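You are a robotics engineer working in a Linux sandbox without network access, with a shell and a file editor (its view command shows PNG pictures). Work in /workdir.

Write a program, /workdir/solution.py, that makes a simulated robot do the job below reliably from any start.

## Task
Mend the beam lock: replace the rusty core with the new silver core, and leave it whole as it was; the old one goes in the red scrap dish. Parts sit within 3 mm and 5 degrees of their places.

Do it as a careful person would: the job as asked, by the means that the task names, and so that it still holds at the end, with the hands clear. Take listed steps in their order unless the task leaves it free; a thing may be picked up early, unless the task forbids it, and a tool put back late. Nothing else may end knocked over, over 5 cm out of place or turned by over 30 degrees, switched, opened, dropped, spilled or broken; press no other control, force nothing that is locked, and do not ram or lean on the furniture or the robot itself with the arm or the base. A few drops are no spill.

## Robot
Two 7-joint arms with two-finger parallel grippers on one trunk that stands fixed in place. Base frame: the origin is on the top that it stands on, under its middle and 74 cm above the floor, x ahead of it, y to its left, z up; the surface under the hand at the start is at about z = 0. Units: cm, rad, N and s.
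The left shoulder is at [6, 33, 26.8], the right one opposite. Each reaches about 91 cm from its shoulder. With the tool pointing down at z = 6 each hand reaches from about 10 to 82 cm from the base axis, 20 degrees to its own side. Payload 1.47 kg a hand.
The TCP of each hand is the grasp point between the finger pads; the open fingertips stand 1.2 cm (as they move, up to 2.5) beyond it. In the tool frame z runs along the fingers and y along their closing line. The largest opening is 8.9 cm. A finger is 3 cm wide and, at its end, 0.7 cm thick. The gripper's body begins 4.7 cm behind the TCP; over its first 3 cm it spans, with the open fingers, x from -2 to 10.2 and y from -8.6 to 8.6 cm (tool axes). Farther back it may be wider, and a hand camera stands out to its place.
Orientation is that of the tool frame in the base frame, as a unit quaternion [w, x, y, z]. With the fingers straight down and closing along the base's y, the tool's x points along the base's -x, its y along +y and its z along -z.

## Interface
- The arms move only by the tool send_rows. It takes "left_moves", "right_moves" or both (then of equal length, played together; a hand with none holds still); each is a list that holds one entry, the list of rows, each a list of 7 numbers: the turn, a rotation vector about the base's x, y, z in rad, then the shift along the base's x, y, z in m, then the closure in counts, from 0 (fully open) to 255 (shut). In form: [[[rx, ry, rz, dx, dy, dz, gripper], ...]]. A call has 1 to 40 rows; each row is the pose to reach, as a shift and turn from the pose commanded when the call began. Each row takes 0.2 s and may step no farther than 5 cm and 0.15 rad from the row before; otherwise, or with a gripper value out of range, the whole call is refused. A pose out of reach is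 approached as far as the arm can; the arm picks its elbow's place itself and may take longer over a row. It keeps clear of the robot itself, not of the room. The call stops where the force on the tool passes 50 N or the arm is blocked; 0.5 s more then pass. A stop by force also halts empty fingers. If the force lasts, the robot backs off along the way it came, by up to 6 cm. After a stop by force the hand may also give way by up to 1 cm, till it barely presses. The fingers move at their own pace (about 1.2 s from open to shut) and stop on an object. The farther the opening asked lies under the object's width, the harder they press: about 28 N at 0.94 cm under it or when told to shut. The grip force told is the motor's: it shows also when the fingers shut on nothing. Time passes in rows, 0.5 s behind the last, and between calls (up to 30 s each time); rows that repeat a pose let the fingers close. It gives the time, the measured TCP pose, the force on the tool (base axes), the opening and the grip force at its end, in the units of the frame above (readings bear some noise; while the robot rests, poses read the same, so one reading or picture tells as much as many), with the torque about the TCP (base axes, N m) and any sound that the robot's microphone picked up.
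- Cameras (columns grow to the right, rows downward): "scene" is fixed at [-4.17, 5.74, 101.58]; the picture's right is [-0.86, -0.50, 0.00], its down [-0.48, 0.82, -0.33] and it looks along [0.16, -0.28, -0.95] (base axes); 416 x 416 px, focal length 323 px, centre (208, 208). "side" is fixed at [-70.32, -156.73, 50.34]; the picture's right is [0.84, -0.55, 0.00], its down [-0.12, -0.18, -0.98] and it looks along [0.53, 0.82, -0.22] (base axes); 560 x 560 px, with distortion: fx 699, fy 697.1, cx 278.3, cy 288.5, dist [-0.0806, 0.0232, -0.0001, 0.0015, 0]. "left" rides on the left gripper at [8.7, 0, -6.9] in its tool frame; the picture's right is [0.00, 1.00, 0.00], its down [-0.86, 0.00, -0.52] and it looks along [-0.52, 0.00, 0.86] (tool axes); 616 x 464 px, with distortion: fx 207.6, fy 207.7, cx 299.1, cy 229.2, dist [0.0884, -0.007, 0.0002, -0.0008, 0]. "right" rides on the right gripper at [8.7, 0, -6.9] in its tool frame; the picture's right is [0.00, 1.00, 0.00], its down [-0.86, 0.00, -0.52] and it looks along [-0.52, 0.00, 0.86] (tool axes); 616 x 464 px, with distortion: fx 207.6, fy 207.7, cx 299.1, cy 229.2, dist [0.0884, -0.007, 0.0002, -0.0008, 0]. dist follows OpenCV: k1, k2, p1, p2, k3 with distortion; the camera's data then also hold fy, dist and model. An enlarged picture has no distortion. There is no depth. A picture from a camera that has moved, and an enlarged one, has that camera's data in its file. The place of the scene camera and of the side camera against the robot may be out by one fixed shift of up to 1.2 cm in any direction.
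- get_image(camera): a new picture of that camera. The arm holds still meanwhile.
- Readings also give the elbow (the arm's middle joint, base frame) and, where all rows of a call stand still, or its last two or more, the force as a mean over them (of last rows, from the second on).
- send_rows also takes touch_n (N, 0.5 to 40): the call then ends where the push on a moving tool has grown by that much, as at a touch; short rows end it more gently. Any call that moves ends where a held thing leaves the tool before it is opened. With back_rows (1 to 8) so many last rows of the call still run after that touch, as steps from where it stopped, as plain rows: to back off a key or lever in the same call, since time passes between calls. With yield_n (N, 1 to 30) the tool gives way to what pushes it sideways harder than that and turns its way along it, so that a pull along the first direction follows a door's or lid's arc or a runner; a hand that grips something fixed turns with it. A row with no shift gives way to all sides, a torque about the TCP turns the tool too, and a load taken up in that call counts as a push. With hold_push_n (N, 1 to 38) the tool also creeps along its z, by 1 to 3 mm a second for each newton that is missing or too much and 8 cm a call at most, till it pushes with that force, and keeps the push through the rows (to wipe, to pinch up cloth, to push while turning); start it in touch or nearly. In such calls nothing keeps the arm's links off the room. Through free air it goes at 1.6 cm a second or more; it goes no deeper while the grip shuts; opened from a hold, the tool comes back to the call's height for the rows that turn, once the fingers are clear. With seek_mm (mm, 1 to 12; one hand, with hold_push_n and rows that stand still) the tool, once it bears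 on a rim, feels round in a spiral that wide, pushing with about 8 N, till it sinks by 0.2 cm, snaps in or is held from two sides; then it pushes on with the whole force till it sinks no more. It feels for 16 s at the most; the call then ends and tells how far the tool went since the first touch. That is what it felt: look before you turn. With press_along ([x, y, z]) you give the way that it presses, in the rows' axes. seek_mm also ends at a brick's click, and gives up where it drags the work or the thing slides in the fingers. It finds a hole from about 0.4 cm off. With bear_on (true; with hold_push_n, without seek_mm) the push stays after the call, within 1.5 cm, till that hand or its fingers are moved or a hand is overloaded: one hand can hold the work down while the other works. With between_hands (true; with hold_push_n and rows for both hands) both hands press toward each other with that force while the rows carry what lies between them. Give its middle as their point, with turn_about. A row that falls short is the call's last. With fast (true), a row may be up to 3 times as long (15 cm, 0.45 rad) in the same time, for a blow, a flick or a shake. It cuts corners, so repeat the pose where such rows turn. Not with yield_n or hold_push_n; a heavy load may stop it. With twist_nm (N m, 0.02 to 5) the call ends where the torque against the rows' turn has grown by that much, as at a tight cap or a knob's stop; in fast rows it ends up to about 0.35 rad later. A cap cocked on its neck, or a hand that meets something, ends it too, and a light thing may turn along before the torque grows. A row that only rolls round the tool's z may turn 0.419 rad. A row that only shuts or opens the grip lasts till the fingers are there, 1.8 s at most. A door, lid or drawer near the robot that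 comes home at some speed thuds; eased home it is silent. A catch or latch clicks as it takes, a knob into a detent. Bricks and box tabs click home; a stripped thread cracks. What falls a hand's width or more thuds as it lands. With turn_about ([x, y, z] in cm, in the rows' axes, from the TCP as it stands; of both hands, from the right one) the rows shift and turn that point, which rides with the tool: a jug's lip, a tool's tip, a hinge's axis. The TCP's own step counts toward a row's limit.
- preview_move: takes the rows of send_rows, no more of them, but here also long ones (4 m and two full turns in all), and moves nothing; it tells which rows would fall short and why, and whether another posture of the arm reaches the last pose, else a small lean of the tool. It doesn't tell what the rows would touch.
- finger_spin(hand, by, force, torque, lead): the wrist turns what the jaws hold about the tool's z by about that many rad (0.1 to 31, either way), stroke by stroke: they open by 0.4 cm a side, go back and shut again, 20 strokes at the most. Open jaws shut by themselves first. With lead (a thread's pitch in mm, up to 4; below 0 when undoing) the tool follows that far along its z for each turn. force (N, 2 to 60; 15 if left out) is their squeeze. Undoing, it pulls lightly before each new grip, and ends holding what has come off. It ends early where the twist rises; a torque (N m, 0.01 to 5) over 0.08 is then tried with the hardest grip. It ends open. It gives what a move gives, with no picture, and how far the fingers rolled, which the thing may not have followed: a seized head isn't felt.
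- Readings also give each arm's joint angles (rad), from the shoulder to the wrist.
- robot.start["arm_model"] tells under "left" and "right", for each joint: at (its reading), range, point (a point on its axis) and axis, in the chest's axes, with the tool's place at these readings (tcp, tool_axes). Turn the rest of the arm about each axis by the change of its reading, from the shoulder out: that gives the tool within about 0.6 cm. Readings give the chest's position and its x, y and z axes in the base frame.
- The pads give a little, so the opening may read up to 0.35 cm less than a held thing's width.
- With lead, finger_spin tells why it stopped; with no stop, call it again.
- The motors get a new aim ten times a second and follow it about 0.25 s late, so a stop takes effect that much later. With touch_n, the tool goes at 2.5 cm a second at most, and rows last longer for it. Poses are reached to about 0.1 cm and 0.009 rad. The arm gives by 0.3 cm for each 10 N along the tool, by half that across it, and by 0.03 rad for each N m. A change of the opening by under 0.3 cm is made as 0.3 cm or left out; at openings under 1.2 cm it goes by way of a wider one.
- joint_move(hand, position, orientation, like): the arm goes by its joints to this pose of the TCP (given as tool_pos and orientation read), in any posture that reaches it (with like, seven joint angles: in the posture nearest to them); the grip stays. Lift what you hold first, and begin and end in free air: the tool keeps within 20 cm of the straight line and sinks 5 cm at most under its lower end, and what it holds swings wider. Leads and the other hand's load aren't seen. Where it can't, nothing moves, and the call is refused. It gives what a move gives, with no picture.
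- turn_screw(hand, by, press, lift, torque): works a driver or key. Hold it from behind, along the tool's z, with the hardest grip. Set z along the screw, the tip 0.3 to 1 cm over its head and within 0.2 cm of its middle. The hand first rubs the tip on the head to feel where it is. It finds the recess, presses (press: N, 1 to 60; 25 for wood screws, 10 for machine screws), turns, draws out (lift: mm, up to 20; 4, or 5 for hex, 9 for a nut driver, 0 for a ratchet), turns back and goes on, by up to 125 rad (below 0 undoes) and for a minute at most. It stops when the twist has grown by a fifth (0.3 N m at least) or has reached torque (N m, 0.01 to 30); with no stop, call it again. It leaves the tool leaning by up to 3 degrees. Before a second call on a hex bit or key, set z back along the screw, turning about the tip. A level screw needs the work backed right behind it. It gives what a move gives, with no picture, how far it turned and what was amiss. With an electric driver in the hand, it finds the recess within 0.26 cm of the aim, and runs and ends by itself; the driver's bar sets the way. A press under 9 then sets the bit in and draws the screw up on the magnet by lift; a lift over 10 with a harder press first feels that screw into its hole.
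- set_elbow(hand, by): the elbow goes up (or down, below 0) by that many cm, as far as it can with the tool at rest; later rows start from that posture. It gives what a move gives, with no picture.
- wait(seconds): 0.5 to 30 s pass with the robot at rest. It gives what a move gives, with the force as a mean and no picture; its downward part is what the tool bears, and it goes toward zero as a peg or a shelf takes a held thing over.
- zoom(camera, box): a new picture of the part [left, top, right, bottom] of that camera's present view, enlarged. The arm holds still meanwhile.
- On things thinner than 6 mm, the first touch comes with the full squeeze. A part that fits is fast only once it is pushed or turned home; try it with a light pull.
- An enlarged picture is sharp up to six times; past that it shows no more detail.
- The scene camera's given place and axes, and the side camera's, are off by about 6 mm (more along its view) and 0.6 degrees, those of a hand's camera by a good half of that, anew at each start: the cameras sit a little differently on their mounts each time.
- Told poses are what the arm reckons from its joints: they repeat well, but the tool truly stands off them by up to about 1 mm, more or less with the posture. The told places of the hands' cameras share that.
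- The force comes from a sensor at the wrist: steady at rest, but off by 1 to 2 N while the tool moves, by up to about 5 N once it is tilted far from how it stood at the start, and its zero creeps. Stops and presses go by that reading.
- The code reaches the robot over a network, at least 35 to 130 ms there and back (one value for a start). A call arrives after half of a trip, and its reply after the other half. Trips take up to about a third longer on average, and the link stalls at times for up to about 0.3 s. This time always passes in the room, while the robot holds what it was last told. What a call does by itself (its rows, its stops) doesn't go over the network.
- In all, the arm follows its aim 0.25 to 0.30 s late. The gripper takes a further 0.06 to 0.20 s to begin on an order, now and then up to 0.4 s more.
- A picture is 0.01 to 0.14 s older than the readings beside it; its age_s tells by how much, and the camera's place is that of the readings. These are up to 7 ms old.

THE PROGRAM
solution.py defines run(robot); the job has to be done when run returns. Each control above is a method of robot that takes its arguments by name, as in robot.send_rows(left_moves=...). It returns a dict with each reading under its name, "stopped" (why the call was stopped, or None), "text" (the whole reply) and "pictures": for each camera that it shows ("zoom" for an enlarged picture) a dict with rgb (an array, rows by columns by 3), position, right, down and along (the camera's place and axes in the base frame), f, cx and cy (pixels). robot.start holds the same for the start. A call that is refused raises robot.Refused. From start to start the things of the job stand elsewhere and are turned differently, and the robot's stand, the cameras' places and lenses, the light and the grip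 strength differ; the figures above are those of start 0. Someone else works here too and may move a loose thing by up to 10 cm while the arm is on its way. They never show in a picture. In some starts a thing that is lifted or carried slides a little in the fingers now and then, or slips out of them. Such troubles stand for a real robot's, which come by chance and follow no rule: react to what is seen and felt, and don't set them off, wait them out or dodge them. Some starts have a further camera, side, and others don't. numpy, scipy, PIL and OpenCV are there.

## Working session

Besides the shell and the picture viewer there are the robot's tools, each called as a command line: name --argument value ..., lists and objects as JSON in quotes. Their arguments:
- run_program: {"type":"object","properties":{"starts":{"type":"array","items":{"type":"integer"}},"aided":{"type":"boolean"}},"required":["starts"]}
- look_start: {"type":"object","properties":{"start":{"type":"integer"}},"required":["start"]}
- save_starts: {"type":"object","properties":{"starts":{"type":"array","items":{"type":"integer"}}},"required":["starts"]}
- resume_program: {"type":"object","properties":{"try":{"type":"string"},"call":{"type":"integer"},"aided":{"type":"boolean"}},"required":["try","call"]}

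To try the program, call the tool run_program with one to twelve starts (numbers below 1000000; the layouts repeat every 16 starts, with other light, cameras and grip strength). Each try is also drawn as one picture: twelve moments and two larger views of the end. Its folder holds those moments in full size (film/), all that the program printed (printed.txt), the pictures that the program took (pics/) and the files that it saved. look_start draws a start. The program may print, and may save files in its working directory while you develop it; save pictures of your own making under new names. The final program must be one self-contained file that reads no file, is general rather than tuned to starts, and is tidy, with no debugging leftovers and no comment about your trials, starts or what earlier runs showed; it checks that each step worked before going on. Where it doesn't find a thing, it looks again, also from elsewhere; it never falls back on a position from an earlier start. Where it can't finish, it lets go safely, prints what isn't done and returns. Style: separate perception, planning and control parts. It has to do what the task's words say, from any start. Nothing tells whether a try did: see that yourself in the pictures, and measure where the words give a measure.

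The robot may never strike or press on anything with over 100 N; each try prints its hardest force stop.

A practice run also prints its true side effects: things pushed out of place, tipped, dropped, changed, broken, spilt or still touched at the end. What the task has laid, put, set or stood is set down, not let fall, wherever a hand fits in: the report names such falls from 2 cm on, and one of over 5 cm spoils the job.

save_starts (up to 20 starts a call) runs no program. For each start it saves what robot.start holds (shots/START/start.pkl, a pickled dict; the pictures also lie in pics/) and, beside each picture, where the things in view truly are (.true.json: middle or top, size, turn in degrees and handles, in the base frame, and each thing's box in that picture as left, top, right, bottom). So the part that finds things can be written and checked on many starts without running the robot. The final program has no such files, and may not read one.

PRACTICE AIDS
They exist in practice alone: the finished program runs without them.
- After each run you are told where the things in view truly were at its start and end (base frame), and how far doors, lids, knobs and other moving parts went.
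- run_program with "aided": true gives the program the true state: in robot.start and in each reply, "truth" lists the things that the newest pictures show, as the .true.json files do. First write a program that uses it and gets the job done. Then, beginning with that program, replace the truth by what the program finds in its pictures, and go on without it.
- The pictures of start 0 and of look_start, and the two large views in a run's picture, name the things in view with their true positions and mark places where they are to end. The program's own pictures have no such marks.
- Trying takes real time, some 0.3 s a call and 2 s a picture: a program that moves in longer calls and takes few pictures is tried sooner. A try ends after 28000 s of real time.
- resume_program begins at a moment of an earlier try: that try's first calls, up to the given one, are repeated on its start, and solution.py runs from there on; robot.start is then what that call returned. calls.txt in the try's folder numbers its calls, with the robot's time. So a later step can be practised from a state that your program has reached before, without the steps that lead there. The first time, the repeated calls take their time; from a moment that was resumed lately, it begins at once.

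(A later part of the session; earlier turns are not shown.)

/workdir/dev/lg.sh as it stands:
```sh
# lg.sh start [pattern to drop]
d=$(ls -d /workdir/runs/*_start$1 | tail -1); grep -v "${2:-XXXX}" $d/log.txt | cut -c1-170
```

```bash
cd /workdir; sh dev/lg.sh 228 'glided\|changed by as\|letters\|worth\|by joints\|discover\|touch \|press ' | sed -n '/fit the ring pin/,$p' | cut -c1-130 | head -42;  echo; sh dev/lg.sh 224 'glided\|worth\|by joints' | sed -n '1,/take the key/p' | grep -v "new core\|leaflet\|stand\|lock" | cut -c1-130 | head -30
```

```text
fit the ring pin
   [68] locate r stand 0.88 err [-0.06 -0.03] yaw 0.3 tilt 0.0/0
   [69] seat r ring pin 0.52 err [-0.03  0.01  0.01] yaw 28.7 tilt 8.3/7
   closing [-0.03 -0.02 -0.07] None
   width 0.24
  pulled ring pin right [-1.1  0.4 -0.8] 
   [70] hold r ring pin 0.81 err [-0.13 -0.27 -0.04] yaw -0.4 tilt 9.3/3
   slid [-0.1  -0.01 -0.03] [-0.01  0.06  0.  ]
   [71] locate r beam lock 0.76 err [-0.03 -0.02] yaw -0.2 tilt 0.0/0
   [72] hold r ring pin 0.83 err [-0.03  0.34  0.07] yaw -0.1 tilt 0.1/6
   slid [-0.  0. -0.] [ 0. -0.  0.]
  insert ring pin 14 1.48 
  insert ring pin 13 1.5 
  insert ring pin 12 1.2 
  insert ring pin 11 1.41 
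  insert ring pin 10 1.41 
  insert ring pin 9 2.32 
   [73] hold r ring pin 0.83 err [0.01 0.34 0.04] yaw -0.1 tilt 1.5/5
   slid [ 0.04  0.01 -0.01] [-0.    0.03 -0.  ]
  insert ring pin 14 1.48 
  insert ring pin 13 1.5 
  insert ring pin 12 1.45 
  insert ring pin 11 1.43 
  insert ring pin 10 1.34 
  insert ring pin 9 2.31 
  insert ring pin 8 2.14 
  insert ring pin 7 1.46 
  insert ring pin 6 1.42 
  insert ring pin 5 2.26 
  insert ring pin 4 1.43 
  insert ring pin 3 2.32 
  insert ring pin 2 2.2 
  insert ring pin 1 2.25 
  insert ring pin 0 2.24 
  TROUBLE the ring pin doesn't find its hole
   [74] locate r beam lock 0.75 err [-0.02 -0.05] yaw -0.2 tilt 0.0/0
   [75] hold r ring pin 0.82 err [-0.04  0.36 -0.08] yaw -0.2 tilt 0.3/6
   slid [-0.   -0.01  0.07] [ 0. -0.  0.]
  insert ring pin 14 1.4 
  insert ring pin 13 2.22 
   [76] hold r ring pin 0.82 err [-0.05  0.39 -0.01] yaw -0.0 tilt 1.5/6
   slid [ 0.05  0.01 -0.01] [-0.    0.02 -0.  ]

  calibrated right 0.94 [-0.54 -0.08 -0.  ]
  calibrated left 0.94 [ 0.08  0.07 -0.09]
   [9] discover 0.46  r scrap dish 0.48 err [ 0.15 -0.02] yaw -175.1 tilt 0.0/0
   [9] discover 0.45  r scrap dish 0.44 err [-0.35  0.2 ] yaw 174.0 tilt 0.0/0
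   [9] discover 0.44  r scrap dish 0.47 err [-1.5   1.48] yaw 90.3 tilt 0.0/0
   [11] discover 0.46  r scrap dish 0.51 err [0.28 1.96] yaw 0.4 tilt 0.0/0
   [12] discover 0.46  r scrap dish 0.5 err [-1.28  2.9 ] yaw -89.8 tilt 0.0/0
   [13] discover 0.45  r scrap dish 0.45 err [-0.48  0.23] yaw 173.8 tilt 0.0/0
  TROUBLE the scrap dish isn't seen
  calibrated right 0.91 [-0.56 -0.07  0.01]
  calibrated left 0.96 [ 0.09  0.08 -0.1 ]
   [19] discover 0.52  r scrap dish 0.49 err [ 0.11 -0.06] yaw -174.8 tilt 0.0/0
   [19] discover 0.49  r scrap dish 0.51 err [-0.3  0. ] yaw -4.1 tilt 0.0/0
   [19] discover 0.43  r scrap dish 0.47 err [-1.47  1.47] yaw 90.3 tilt 0.0/0
   [21] discover 0.48  r scrap dish 0.49 err [0.07 1.92] yaw 0.3 tilt 0.0/0
   [22] discover 0.45  r scrap dish 0.5 err [-1.29  2.89] yaw -89.8 tilt 0.0/0
   [21] discover 0.45  r scrap dish 0.51 err [0.27 1.91] yaw 0.3 tilt 0.0/0
  TROUBLE the scrap dish isn't seen
  calibrated right 0.93 [-0.5  -0.08 -0.  ]
  calibrated left 0.92 [ 0.12  0.07 -0.08]
   [28] discover 0.43  r scrap dish 0.39 err [-1.22  1.45] yaw 90.3 tilt 0.0/0
   [31] discover 0.47  r scrap dish 0.51 err [0.17 1.94] yaw 0.3 tilt 0.0/0
   [32] discover 0.46  r scrap dish 0.47 err [-1.19  2.9 ] yaw 90.2 tilt 0.0/0
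   [33] discover 0.45  r scrap dish 0.33 err [-0.45  0.55] yaw -10.8 tilt 0.0/0
  TROUBLE the scrap dish isn't seen
  calibrated right 0.93 [-0.54 -0.07  0.01]
  calibrated left 0.95 [ 0.04  0.08 -0.12]
   [39] discover 0.46  r scrap dish 0.5 err [ 0.12 -0.05] yaw -175.2 tilt 0.0/0
   [39] discover 0.46  r scrap dish 0.45 err [-1.46  1.5 ] yaw 90.3 tilt 0.0/0
   [39] discover 0.46  r scrap dish 0.43 err [-0.39  0.18] yaw 173.2 tilt 0.0/0
```

```bash
cd /workdir; ls; ls src dev; wc -l src/*.py; cat dev/build.sh; cat src/a_head.py
```

```text
dev
log.txt
pics
replies.txt
runs
shots
solution.py
src
src_024
src_031
start0
dev:
aid.py
aid2.py
base.py
build.sh
bx.py
bx2.py
cal1.py
cal2.py
cal3.py
carve.py
carve2.py
col.py
col2.py
cores.pkl
delta0L.npy
drop.py
drop2.py
e1.py
e10.py
e11.py
e12.py
e13.py
e14.py
e15.py
e16.py
e2.py
e3.py
e4.py
e5.py
e6.py
e7.py
e8.py
e9.py
ed.py
edge.py
fix5.py
hook.py
kin0.py
lay.py
lay2.py
lg.sh
lg2.py
log5.pkl
lv.py
m.png
m1.png
m2.png
meet.py
mont.py
ov.py
pr.py
pr2.py
probe.py
pv.py
reach.py
reach2.py
rest.py
scenes0.png
scenes1.png
show.py
showlog.py
sol_028.py
t1.py
t10.py
t2.py
t3.py
t4.py
t5.py
t6.py
t7.py
t8.py
t9.py
tab.py
tune.py
util.py
wall.py
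wall2.py
x.py
z1.py
z2.py

src:
a_head.py
b1_shapes.py
b2_models.py
b3_scene.py
c_plan.py
d_control.py
e_job.py
    89 src/a_head.py
   254 src/b1_shapes.py
   116 src/b2_models.py
   432 src/b3_scene.py
   547 src/c_plan.py
   275 src/d_control.py
   479 src/e_job.py
  2192 total
cd /workdir; cat src/a_head.py src/b1_shapes.py src/b2_models.py src/b3_scene.py src/c_plan.py src/d_control.py src/e_job.py dev/hook.py $@ > solution.py; python -m pyflakes solution.py 2>/dev/null; python -c "import solution"
"""Replaces the rusty core of the beam lock with the new silver one.

Parts: geometry, perception, planning, control, and the job that joins them.
Lengths are in cm, angles in rad unless a name says degrees, forces in N.
"""
import contextlib
import enum
import functools
import itertools
from dataclasses import dataclass, replace

import cv2
import numpy as np
from scipy.spatial import ConvexHull
from scipy.spatial.distance import cdist
from scipy.spatial.transform import Rotation

# =============================================================================
# Geometry
# =============================================================================

X, Y, UP = np.eye(3)
DOWN = np.diag([-1.0, 1.0, -1.0])       # the tool with its fingers straight down
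SIDES = ("left", "right")
FULL_OPENING = 8.88


class Failure(Exception):
    """A step that could not be done."""


def other_side(side):
    return SIDES[1 - SIDES.index(side)]


def unit(v):
    return np.asarray(v, float) / np.linalg.norm(v, axis=-1, keepdims=True)


def spin(axis, angle):
    """Rotation matrices about one axis, for one angle or for many."""
    return Rotation.from_rotvec(np.multiply.outer(angle, axis)).as_matrix()


def rotvec(rot):
    return Rotation.from_matrix(rot).as_rotvec()


class Pose:
    """A frame: its origin and its axes (the columns of rot)."""

    def __init__(self, pos=(0, 0, 0), rot=np.eye(3)):
        self.pos, self.rot = np.array(pos, float), np.array(rot, float)

    @staticmethod
    def level(x, y, z, yaw):
        return Pose([x, y, z], spin(UP, yaw))

    @property
    def yaw(self):
        return np.arctan2(self.rot[1, 0], self.rot[0, 0])

    def __call__(self, points):
        return np.asarray(points, float) @ self.rot.T + self.pos

    def __matmul__(self, other):
        return Pose(self(other.pos), self.rot @ other.rot)

    def inverse(self):
        return Pose(-self.pos @ self.rot, self.rot.T)

    def local(self, points):
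        return (np.asarray(points, float) - self.pos) @ self.rot

    def shifted(self, by):
        return Pose(self.pos + by, self.rot)

    def turned(self, axis, angle):
        """This frame, turned about one of its own axes."""
        return Pose(self.pos, self.rot @ spin(axis, angle))

    def gap(self, other):
        """Distance and angle to another frame."""
        return np.linalg.norm(self.pos - other.pos), np.linalg.norm(rotvec(self.rot.T @ other.rot))


def fingertip(opening):
    """How far the fingertips stand beyond the TCP at an opening."""
    return np.sqrt(5.5 ** 2 - (opening / 2 - 0.8935) ** 2) - 2.969
```

```bash
cd /workdir; cat src/b1_shapes.py src/b2_models.py
```

```text
# =============================================================================
# Perception: shapes and their edges in a picture
# =============================================================================

def circle(radius, z, x=0.0, y=0.0):
    angles = np.arange(24) * np.pi / 12
    return np.c_[x + radius * np.cos(angles), y + radius * np.sin(angles), np.full(24, z)]


def oblong(half_x, half_y, corner, z, x=0.0, y=0.0):
    """A level rectangle with rounded corners."""
    quarter, step = np.divmod(np.arange(20), 5)
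    angles = (quarter + step / 4) * np.pi / 2
    signs = np.array([[1, 1], [-1, 1], [-1, -1], [1, -1]])[quarter]
    flat = signs * [half_x - corner, half_y - corner] + corner * np.c_[np.cos(angles), np.sin(angles)]
    return np.c_[flat + [x, y], np.full(20, z)]


def prism(top, bottom):
    """The solid under a level contour, down to a height."""
    return np.vstack([top, top * [1, 1, 0] + bottom * UP])


def cuboid(xs, ys, zs):
    return np.array(list(itertools.product(xs, ys, zs)), float)


@dataclass
class Shape:
    """Points along the edges of convex solids and along marks on them, and the solids' faces."""
    points: np.ndarray
    tangents: np.ndarray
    normals: np.ndarray     # of the two faces that meet at each point
    sharp: np.ndarray       # whether the edge shows also where it is no outline
    hulls: list

    @staticmethod
    def of(solids=(), rims=(), lines=(), spacing=0.1):
        """Solids are given by their corners, rims as level contours, lines as (from, to, one facing or two)."""
        edges, hulls = [(a, b, facings[0], facings[-1]) for a, b, *facings in lines], []
        for rim in rims:
            edges += [(a, b, UP, UP) for a, b in zip(rim, np.roll(rim, 1, 0))]
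        for corners in solids:
            hull = ConvexHull(corners)
            hulls.append(np.unique(hull.equations.round(5), axis=0))
            for face, k in itertools.product(range(len(hull.simplices)), range(3)):
                one, two = hull.equations[face, :3], hull.equations[hull.neighbors[face, k], :3]
                if face < hull.neighbors[face, k] and one @ two < 0.9999:
                    edges.append((*corners[np.delete(hull.simplices[face], k)], one, two))
        a, b, one, two = np.array(edges, float).swapaxes(0, 1)
        lengths = np.linalg.norm(b - a, axis=1)
        along = np.arange(spacing / 2, lengths.sum(), spacing)
        edge = np.searchsorted(np.cumsum(lengths), along)
        tangents = unit(b[edge] - a[edge])
        cosine = (one * two).sum(1)[edge]
        return Shape(b[edge] - tangents * (np.cumsum(lengths)[edge] - along)[:, None], tangents,
                     np.stack([one, two], 1)[edge], (cosine < 0.8) | (cosine > 0.9999), hulls)

    def at(self, pose):
        hulls = [np.c_[faces[:, :3] @ pose.rot.T, faces[:, 3] - faces[:, :3] @ (pose.pos @ pose.rot)]
                 for faces in self.hulls]
        return Shape(pose(self.points), self.tangents @ pose.rot.T, self.normals @ pose.rot.T, self.sharp, hulls)

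    def __add__(self, other):
        return Shape(np.vstack([self.points, other.points]), np.vstack([self.tangents, other.tangents]),
                     np.vstack([self.normals, other.normals]), np.r_[self.sharp, other.sharp],
                     self.hulls + other.hulls)


def hidden(points, eye, hulls):
    """Which points lie in or behind some convex solids, seen from an eye."""
    covered = np.zeros(len(points), bool)
    for faces in hulls:
        inside = -(points @ faces[:, :3].T + faces[:, 3] + 0.02)
        outward = (eye - points) @ faces[:, :3].T + 1e-9
        enters = np.where(outward < 0, inside / outward, 0).max(1, initial=0)
        covered |= enters < np.where(outward > 0, inside / outward, 1).min(1, initial=1)
    return covered


def heading(across, count):
    """Which of so many directions, over half a turn, each edge is square to."""
    return np.round(np.arctan2(across[:, 1], across[:, 0]) * count / np.pi).astype(int) % count


def balanced(evidence, across):
    """The mean evidence for some edges; the direction that is borne out worst counts for half."""
    weights = (across @ np.array([[1, 0.707, 0, -0.707], [0, 0.707, 1, 0.707]])) ** 8 + 1e-3
    return (evidence.mean(-1) + (evidence @ (weights / weights.sum(0)).astype(np.float32)).min(-1)) / 2


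class View:
    """A picture without distortion, its camera's pose, and the solids that may block its sight."""

    EDGE = 0.015    # a step in the log of the brightness, per pixel, that makes a clear edge

    def __init__(self, picture, camera, blockers=()):
        self.rgb, self.camera, self.blockers = picture["rgb"], camera, list(blockers)
        self.focal, self.centre = picture["f"], np.array([picture["cx"], picture["cy"]])
        self.size = np.array(self.rgb.shape[1::-1])
        self.levels = np.log(cv2.GaussianBlur(self.rgb.astype(np.float32), (0, 0), 0.9) + 18)

    def project(self, points):
        seen = self.camera.local(points)
        return seen[..., :2] / np.maximum(seen[..., 2:], 0.1) * self.focal + self.centre

    def scale(self, point):
        """Pixels to the cm at a point."""
        return self.focal / max(self.camera.local(point)[2], 1)

    def shows(self, points, blockers=None):
        pixels = self.project(points)
        inside = np.all((pixels > 3) & (pixels < self.size - 4), axis=1)
        inside[inside] = ~hidden(points[inside], self.camera.pos, self.blockers if blockers is None else blockers)
        return inside

    def around(self, layer, points, radius):
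        """The mean of a layer of the picture within about a radius of each point."""
        column, row = np.clip(self.project(points).round().astype(int), 0, self.size - 1).T
        width = 1 + int(2 * radius * self.scale(points.mean(0)))
        return cv2.blur(layer.astype(np.float32), (width, width))[row, column]

    def edges(self, shape, most, cell=2, sliding=False):
        """Points of a shape's edges that the picture should show, and their directions in the picture.

        Of the points that run the same way through a cell of pixels, one is kept."""
        facing = (shape.normals * (self.camera.pos - shape.points)[:, None]).sum(2) > 0
        keep = np.flatnonzero((facing[:, 0] != facing[:, 1]) | (shape.sharp & facing[:, 0]))
        keep = keep[::1 + len(keep) // (4 * most)]
        if sliding:
            keep = keep[~hidden(shape.points[keep], self.camera.pos, shape.hulls)]
        else:
            keep = keep[self.shows(shape.points[keep], shape.hulls + self.blockers)]
        points = shape.points[keep]
        pixels = self.project(points)
        across = unit((self.project(points + 1e-3 * shape.tangents[keep]) - pixels)[:, ::-1] * [1, -1] + 1e-12)
        keep = np.sort(np.unique(np.round(pixels / cell) @ [4, 1e5] + heading(across, 4), return_index=True)[1])
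        keep = keep[np.linspace(0, len(keep) - 1, min(most, len(keep))).astype(int)]
        return points[keep], across[keep]

    def clearness(self):
        """For eight directions: how clear an edge runs through each pixel."""
        dx, dy = (cv2.Sobel(self.levels, cv2.CV_32F, 1 - k, k, scale=1 / 8) for k in (0, 1))
        slopes = np.array([np.sqrt(((dx * np.cos(angle) + dy * np.sin(angle)) ** 2).mean(2))
                           for angle in np.arange(8, dtype=np.float32) * np.pi / 8])
        square = np.maximum(slopes - 1.5 * np.roll(slopes, 4, 0), 0) ** 2
        return square / (square + self.EDGE ** 2)

    def edge_maps(self, shrink):
        """For eight directions: how clear an edge lies near each pixel of the shrunk picture."""
        maps = []
        for clear in self.clearness:
            clear = cv2.dilate(clear, np.ones((1 + 2 * round(shrink / 2),) * 2))
            clear = cv2.resize(clear, None, fx=1 / shrink, fy=1 / shrink, interpolation=cv2.INTER_AREA)
            maps.append(np.pad((clear + cv2.dilate(clear, np.ones((3, 3)))) / 2, 1, constant_values=0.25))
        return np.array(maps)

    def nearest_edges(self, pixels, across, reach):
        """Looks square to each expected edge. Gives the offset of the likeliest one and its clearness."""
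        offsets = np.arange(-np.ceil(2 * reach) - 2, np.ceil(2 * reach) + 3)
        samples = (pixels[:, None, None] + offsets[:, None, None] * across[:, None, None]
                   + np.arange(-2, 3)[:, None] * (across[:, ::-1] * [1, -1])[:, None, None])
        samples = samples.reshape(len(pixels), -1, 2).astype(np.float32)
        profile = cv2.remap(self.levels, samples, None, cv2.INTER_LINEAR, borderMode=cv2.BORDER_REPLICATE)
        profile = profile.reshape(len(pixels), len(offsets), 5, 3).mean(2)
        slope = np.linalg.norm(profile[:, 2:] - profile[:, :-2], axis=2) / (2 * 3 ** 0.5)
        before, middle, after = slope[:, :-2], slope[:, 1:-1], slope[:, 2:]
        peaks = offsets[2:-2] + 0.5 * (before - after) / np.minimum(before - 2 * middle + after, -1e-9)
        clear = np.where((middle >= before) & (middle > after), middle ** 2 / (middle ** 2 + self.EDGE ** 2), 0)
        best = (clear * np.exp(-0.5 * (peaks / reach) ** 2)).argmax(1)
        rows = np.arange(len(pixels))
        return np.clip(peaks[rows, best], offsets[0], offsets[-1]), clear[rows, best]

    def support(self, shape):
        """The share of a shape's edges that the picture bears out."""
        points, across = self.edges(shape, 600)
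        if len(points) < 8:
            return 0.0
        miss, clear = self.nearest_edges(self.project(points), across, 1.5)
        return balanced(clear * np.exp(-0.5 * (miss / 1.5) ** 2), across)


def nudged(pose, pivot, change):
    """A pose after a shift and a turn, both given in a pivot's frame."""
    return pivot @ Pose(change[:3], Rotation.from_rotvec(change[3:]).as_matrix()) @ pivot.inverse() @ pose


def search(view, shape, guesses, shifts, step, count):
    """Slides some guesses of a shape's pose by many shifts. Gives the best few poses that differ."""
    middle = guesses[0](shape.points.mean(0)) + shifts.mean(0)
    shrink = max(1.05, 0.5 * step * view.scale(middle))
    maps = view.edge_maps(shrink)
    _, height, width = maps.shape
    # Shifts are taken in patches, within which the shape shows the same edges.
    patch = np.round((shifts - shifts.mean(0)) / (0.3 * np.linalg.norm(middle - view.camera.pos))) @ [1, 1e2, 1e4]
    found = []
    for guess, some in itertools.product(guesses, [shifts[patch == k] for k in np.unique(patch)]):
        points, across = view.edges(shape.at(guess.shifted(some.mean(0))), 150, 2 * shrink, np.ptp(shifts, axis=0).max() > 5)
        if len(points) < 12:
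            continue
        x, y, z = (view.camera.local(points - some.mean(0)).T[:, None].astype(np.float32)
                   + (some @ view.camera.rot).T[:, :, None].astype(np.float32))
        zoom, (left, top) = np.float32(view.focal / shrink) / np.maximum(z, 0.1), (view.centre + 0.5) / shrink + 1
        column = np.clip(x * zoom + np.float32(left), 0, width - 1).astype(np.int32)
        row = np.clip(y * zoom + np.float32(top), 0, height - 1).astype(np.int32)
        scores = balanced(maps.ravel()[(heading(across, 8) * height + row) * width + column], across)
        found.append((scores.max(), guess.shifted(some[scores.argmax()])))
    best, probes = [], shape.points[::1 + len(shape.points) // 200]
    for score, pose in sorted(found, key=lambda entry: -entry[0]):
        if len(best) < count and all(cdist(pose(probes), old(probes)).min(1).max() > 3 * step for old in best):
            best.append(pose)
            pose.score = score
    return best


def fit(sights, guess, pivot, doubts, reach, start=None):
    """Moves a pose until the edges of its shapes meet those in their views, given as (view, shape).

    Doubts tell how far the guess may be off along and about the pivot's axes; reach is how far the
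    start may be off, in cm. Gives the pose and its support."""
    doubts = np.array(doubts, float)
    off = pivot.inverse() @ (start or guess) @ guess.inverse() @ pivot
    change = np.r_[off.pos, rotvec(off.rot)]
    for share in (1, 0.7, 0.5, 0.35, 0.25, 0.15, 0.1, 0):
        pose, rows, misses, weights = nudged(guess, pivot, change), [], [], []
        for view, shape in sights:
            points, across = view.edges(shape.at(pose), 400)
            if len(points) < 8:
                continue
            pixels = view.project(points)
            width = max(share * reach * view.scale(points.mean(0)), 1.3)
            miss, clear = view.nearest_edges(pixels, across, width)
            moved = [view.project(nudged(guess, pivot, change + 1e-4 * axis)(pose.local(points))) for axis in np.eye(6)]
            rows.append(((np.array(moved) - pixels) * across).sum(2).T * doubts / 1e-4 / (0.5 * width))
            misses.append(miss / (0.5 * width))
            weights.append(clear * min(1, 50 / len(points)))
        if not rows:
            return guess, 0.0
        rows, misses, weights, stride = np.vstack(rows), np.concatenate(misses), np.concatenate(weights), np.zeros(6)
        for _ in range(4):
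            trusted = rows.T * weights / (1 + (misses - rows @ stride) ** 2 / 2)
            stride = np.linalg.solve(trusted @ rows + np.eye(6), trusted @ misses - change / (doubts + 1e-9))
        change = change + stride * doubts
    pose = nudged(guess, pivot, change)
    return pose, np.mean([view.support(shape.at(pose)) for view, shape in sights])


def grid(reach, step, axes=(X, Y)):
    """Shifts along two axes, out to a reach."""
    line = step * np.arange(-np.ceil(reach / step), np.ceil(reach / step) + 1)
    return np.array(list(itertools.product(line, line))) @ np.array(axes)


# =============================================================================
# Perception: what the things look like
# =============================================================================

def slab(half_thickness, *profile):
    """The edges of a flat piece that stands in the x-z plane, from its half widths at some heights."""
    contour = np.array([[-x, 0, z] for x, z in profile[::-1]] + [[x, 0, z] for x, z in profile])
    normals, half = unit(np.cross(np.diff(contour, axis=0), Y)), half_thickness * Y
    return ([(a + s * half, b + s * half, s * Y, normal) for a, b, normal in zip(contour, contour[1:], normals) for s in (-1, 1)]
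            + [(a - half, a + half, one, two) for a, one, two in zip(contour[1:], normals, normals[1:]) if a[2] < 0.3])


def hoop(radius, wire, z):
    """A ring of wire that stands in the x-z plane."""
    around, over = (angles.ravel() for angles in np.meshgrid(np.arange(96) * np.pi / 48, np.arange(12) * np.pi / 6))

    def normal(around, over):
        return np.c_[np.cos(over) * np.cos(around), np.sin(over), np.cos(over) * np.sin(around)]

    points = radius * normal(around, 0 * over) + wire * normal(around, over) + z * UP
    along, across = (Shape(points, unit(np.cross(*pair)), np.stack(pair, 1), np.zeros(len(points), bool), [])
                     for pair in [(normal(around, over - 0.26), normal(around, over + 0.26)),
                                  (normal(around - 0.033, over + 0.01), normal(around + 0.033, over + 0.01))])
    return along + across


def turned_part(*profile):
    """A round solid about the z axis, from its radii at some heights."""
    return np.vstack([circle(radius, z) for radius, z in profile])


HOUSING = prism(oblong(2.8, 4.7, 0.7, 7.5), 4.7)
BEAM_SHAPE = Shape.of([prism(oblong(19.8, 5.45, 0.8, 3.6), 1.0), HOUSING], spacing=0.4)

HOUSING_SHAPE = Shape.of(
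    [HOUSING]
    + [prism(oblong(1.3, 1.4, 0.2, 7.7, y=y), 7.5) for y in (-2.8, 2.8)]
    + [np.vstack([prism(circle(0.3, 8.25, x, -3), 7.7), circle(0.2, 8.35, x, -3)]) for x in (-0.8, 0.8)],
    [circle(0.22, 7.7, y=2.8), circle(0.72, 7.5)])

PLATE_SHAPE = Shape.of(
    [prism(oblong(1.68, 4.18, 0.6, 0.78), 0)],
    [circle(0.86, 0.8), circle(0.22, 0.8, y=2.8), circle(0.4, 0.8, -0.8, -3), circle(0.4, 0.8, 0.8, -3)])
PLATE_SHAPE += Shape.of(
    rims=[circle(0.86, 0.0), circle(0.22, 0.0, y=2.8), circle(0.4, 0.0, -0.8, -3), circle(0.4, 0.0, 0.8, -3)]).at(Pose(rot=DOWN))

PLATE_LETTERS = grid(1, 0.1) * [1.1, 0.25, 0] + [0, -1.6, 0.8]      # where its upper side bears a word

CORE_BARREL = Shape.of(
    [turned_part((0.45, 0), (0.61, 0.15), (0.61, 0.41)), turned_part((0.61, 0.55), (0.61, 2.2)),
     turned_part((0.95, 2.2), (0.95, 2.4)), turned_part((0.755, 2.4), (0.755, 3.12), (0.68, 3.2))], spacing=0.06)

WAFER = np.array([[-0.21, 0.61, 0], [0.21, 0.61, 0], [0.21, 0.61, 0.09], [-0.21, 0.61, 0.09]])

CORE_SLOT = Shape.of(rims=[oblong(0.39, 0.121, 0.005, 3.2)], spacing=0.04)

CORE_SHAPE = CORE_BARREL + CORE_SLOT + Shape.of(
    [cuboid((0.55 * s, 0.95 * s), (-0.14, 0.14), (1.92, 2.2)) for s in (-1, 1)],
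    lines=[(*WAFER[[k - 1, k]] * [1, s, 1] + z * UP, s * Y)
           for s in (-1, 1) for z in (0.745, 0.995, 1.245, 1.495) for k in range(4)], spacing=0.06)

KEY_SHAPE = Shape.of(
    [np.vstack([cuboid((inset - x, x - inset), (-y, y), (4 - z + inset, 4 + z - inset))
                for x, z in ((0.68, 1.28), (1.18, 0.78)) for inset, y in ((0.0, 0.18), (0.03, 0.27), (0.1, 0.3))])],
    lines=slab(0.1, (0.12, 0.0), (0.35, 0.25), (0.26, 0.52), (0.34, 0.82), (0.25, 1.1), (0.31, 1.42), (0.25, 1.7),
               (0.35, 2.0), (0.35, 2.35), (0.65, 2.35), (0.65, 2.7)), spacing=0.04)

PIN_SHAFT = Shape.of([turned_part((0.06, 0.0), (0.11, 0.12), (0.11, 2.3)), turned_part((0.36, 2.3), (0.36, 2.55))],
                     spacing=0.03)
PIN_SHAPE = PIN_SHAFT + hoop(0.95, 0.115, 3.58)

# Seen from the plane of its ring, the pin shows only the ring's outer side.
PIN_EDGE_ON = PIN_SHAFT + Shape.of(
    [turned_part(*[(0.95 + 0.115 * np.cos(over), 0.115 * np.sin(over)) for over in np.arange(-3, 4) * np.pi / 6])],
    spacing=0.03).at(Pose([0, 0, 3.58], spin(X, np.pi / 2)))

STAND_BLOCKS = [(1.6, 1.2, 2.3, 3.4, -2.0), (1.0, 1.0, 2.3, 3.4, 3.0), (1.6, 1.6, 2.1, -3.2, -2.0)]

STAND_SHAPE = (
    Shape.of([prism(oblong(6.47, 5.47, 0.1, 0.87), 0)], spacing=0.3)
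    + Shape.of([prism(oblong(a, b, 0.2, top, x, y), 0.9) for a, b, top, x, y in STAND_BLOCKS],
               [oblong(0.45, 0.18, 0.01, 2.3, 3.4, -2), circle(0.25, 2.3, 3.4, 3), circle(0.7, 2.1, -3.2, -2)]))

DISH_SHAPE = Shape.of(rims=[oblong(6.42, 4.95, 1.0, 2.97)], spacing=0.2)

# The leaflet's sheet leans back from its lower edge. Its lower half is looked for, with the lines between its panels.
SHEET = Pose(rot=spin(X, -0.47))
LEAFLET_SHAPE = Shape.of(
    lines=[(SHEET([x, 0, 0.9]), SHEET([x, 0, 14.5]), SHEET(-Y)) for x in (-21.0, -10.0, 5.0, 21.0)]
    + [(SHEET([-20.0, 0, z]), SHEET([20.0, 0, z]), SHEET(-Y)) for z in (0.1, 14.5)], spacing=0.3)
LEAFLET_SHAPE.hulls += Shape.of([SHEET(cuboid((-21, 21), (0.1, 0.5), (0, 30)))]).hulls


def finger_lines(opening):
    """Edges of the two fingers that stand out against the background, in the tool frame."""
    tip, lines = fingertip(opening), []
    for s in (-1, 1):
        inner, outer = s * opening / 2, s * (opening / 2 + 0.694)
        lines += [([-1.437, inner, tip - 2.7], [-1.437, inner, tip - 0.5], X),
                  ([-1.1, inner, tip - 0.189], [1.1, inner, tip - 0.189], X),
                  ([1.62, outer, tip - 0.9], [1.62, outer, tip - 0.35], X),
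                  ([1.57, outer - s * 0.12, tip - 0.255], [1.57, outer - s * 0.38, tip - 0.255], X)]
    return Shape.of(lines=lines, spacing=0.05)


@functools.lru_cache
def gripper_shape(opening):
    """Solids that cover the gripper, in the tool frame."""
    half, tip, solids = opening / 2, fingertip(opening), [cuboid((-2.5, 3.2), (-5, 5), (-14, -4.2))]
    for s in (-1, 1):
        solids += [cuboid((-1.55, 1.7), (s * (half - 0.03), s * (half + 0.8)), (tip - 5.5, tip - 0.15)),
                   np.vstack([cuboid((-1.6, 1.7), (s * (half + 0.2), s * (half + 1.8)), [tip - 2.2]),
                              cuboid((-1.9, 1.9), (s * 1.0, s * (4.5 + 0.6 * half)), [-5])])]
    return Shape.of(solids, spacing=0.6)
```

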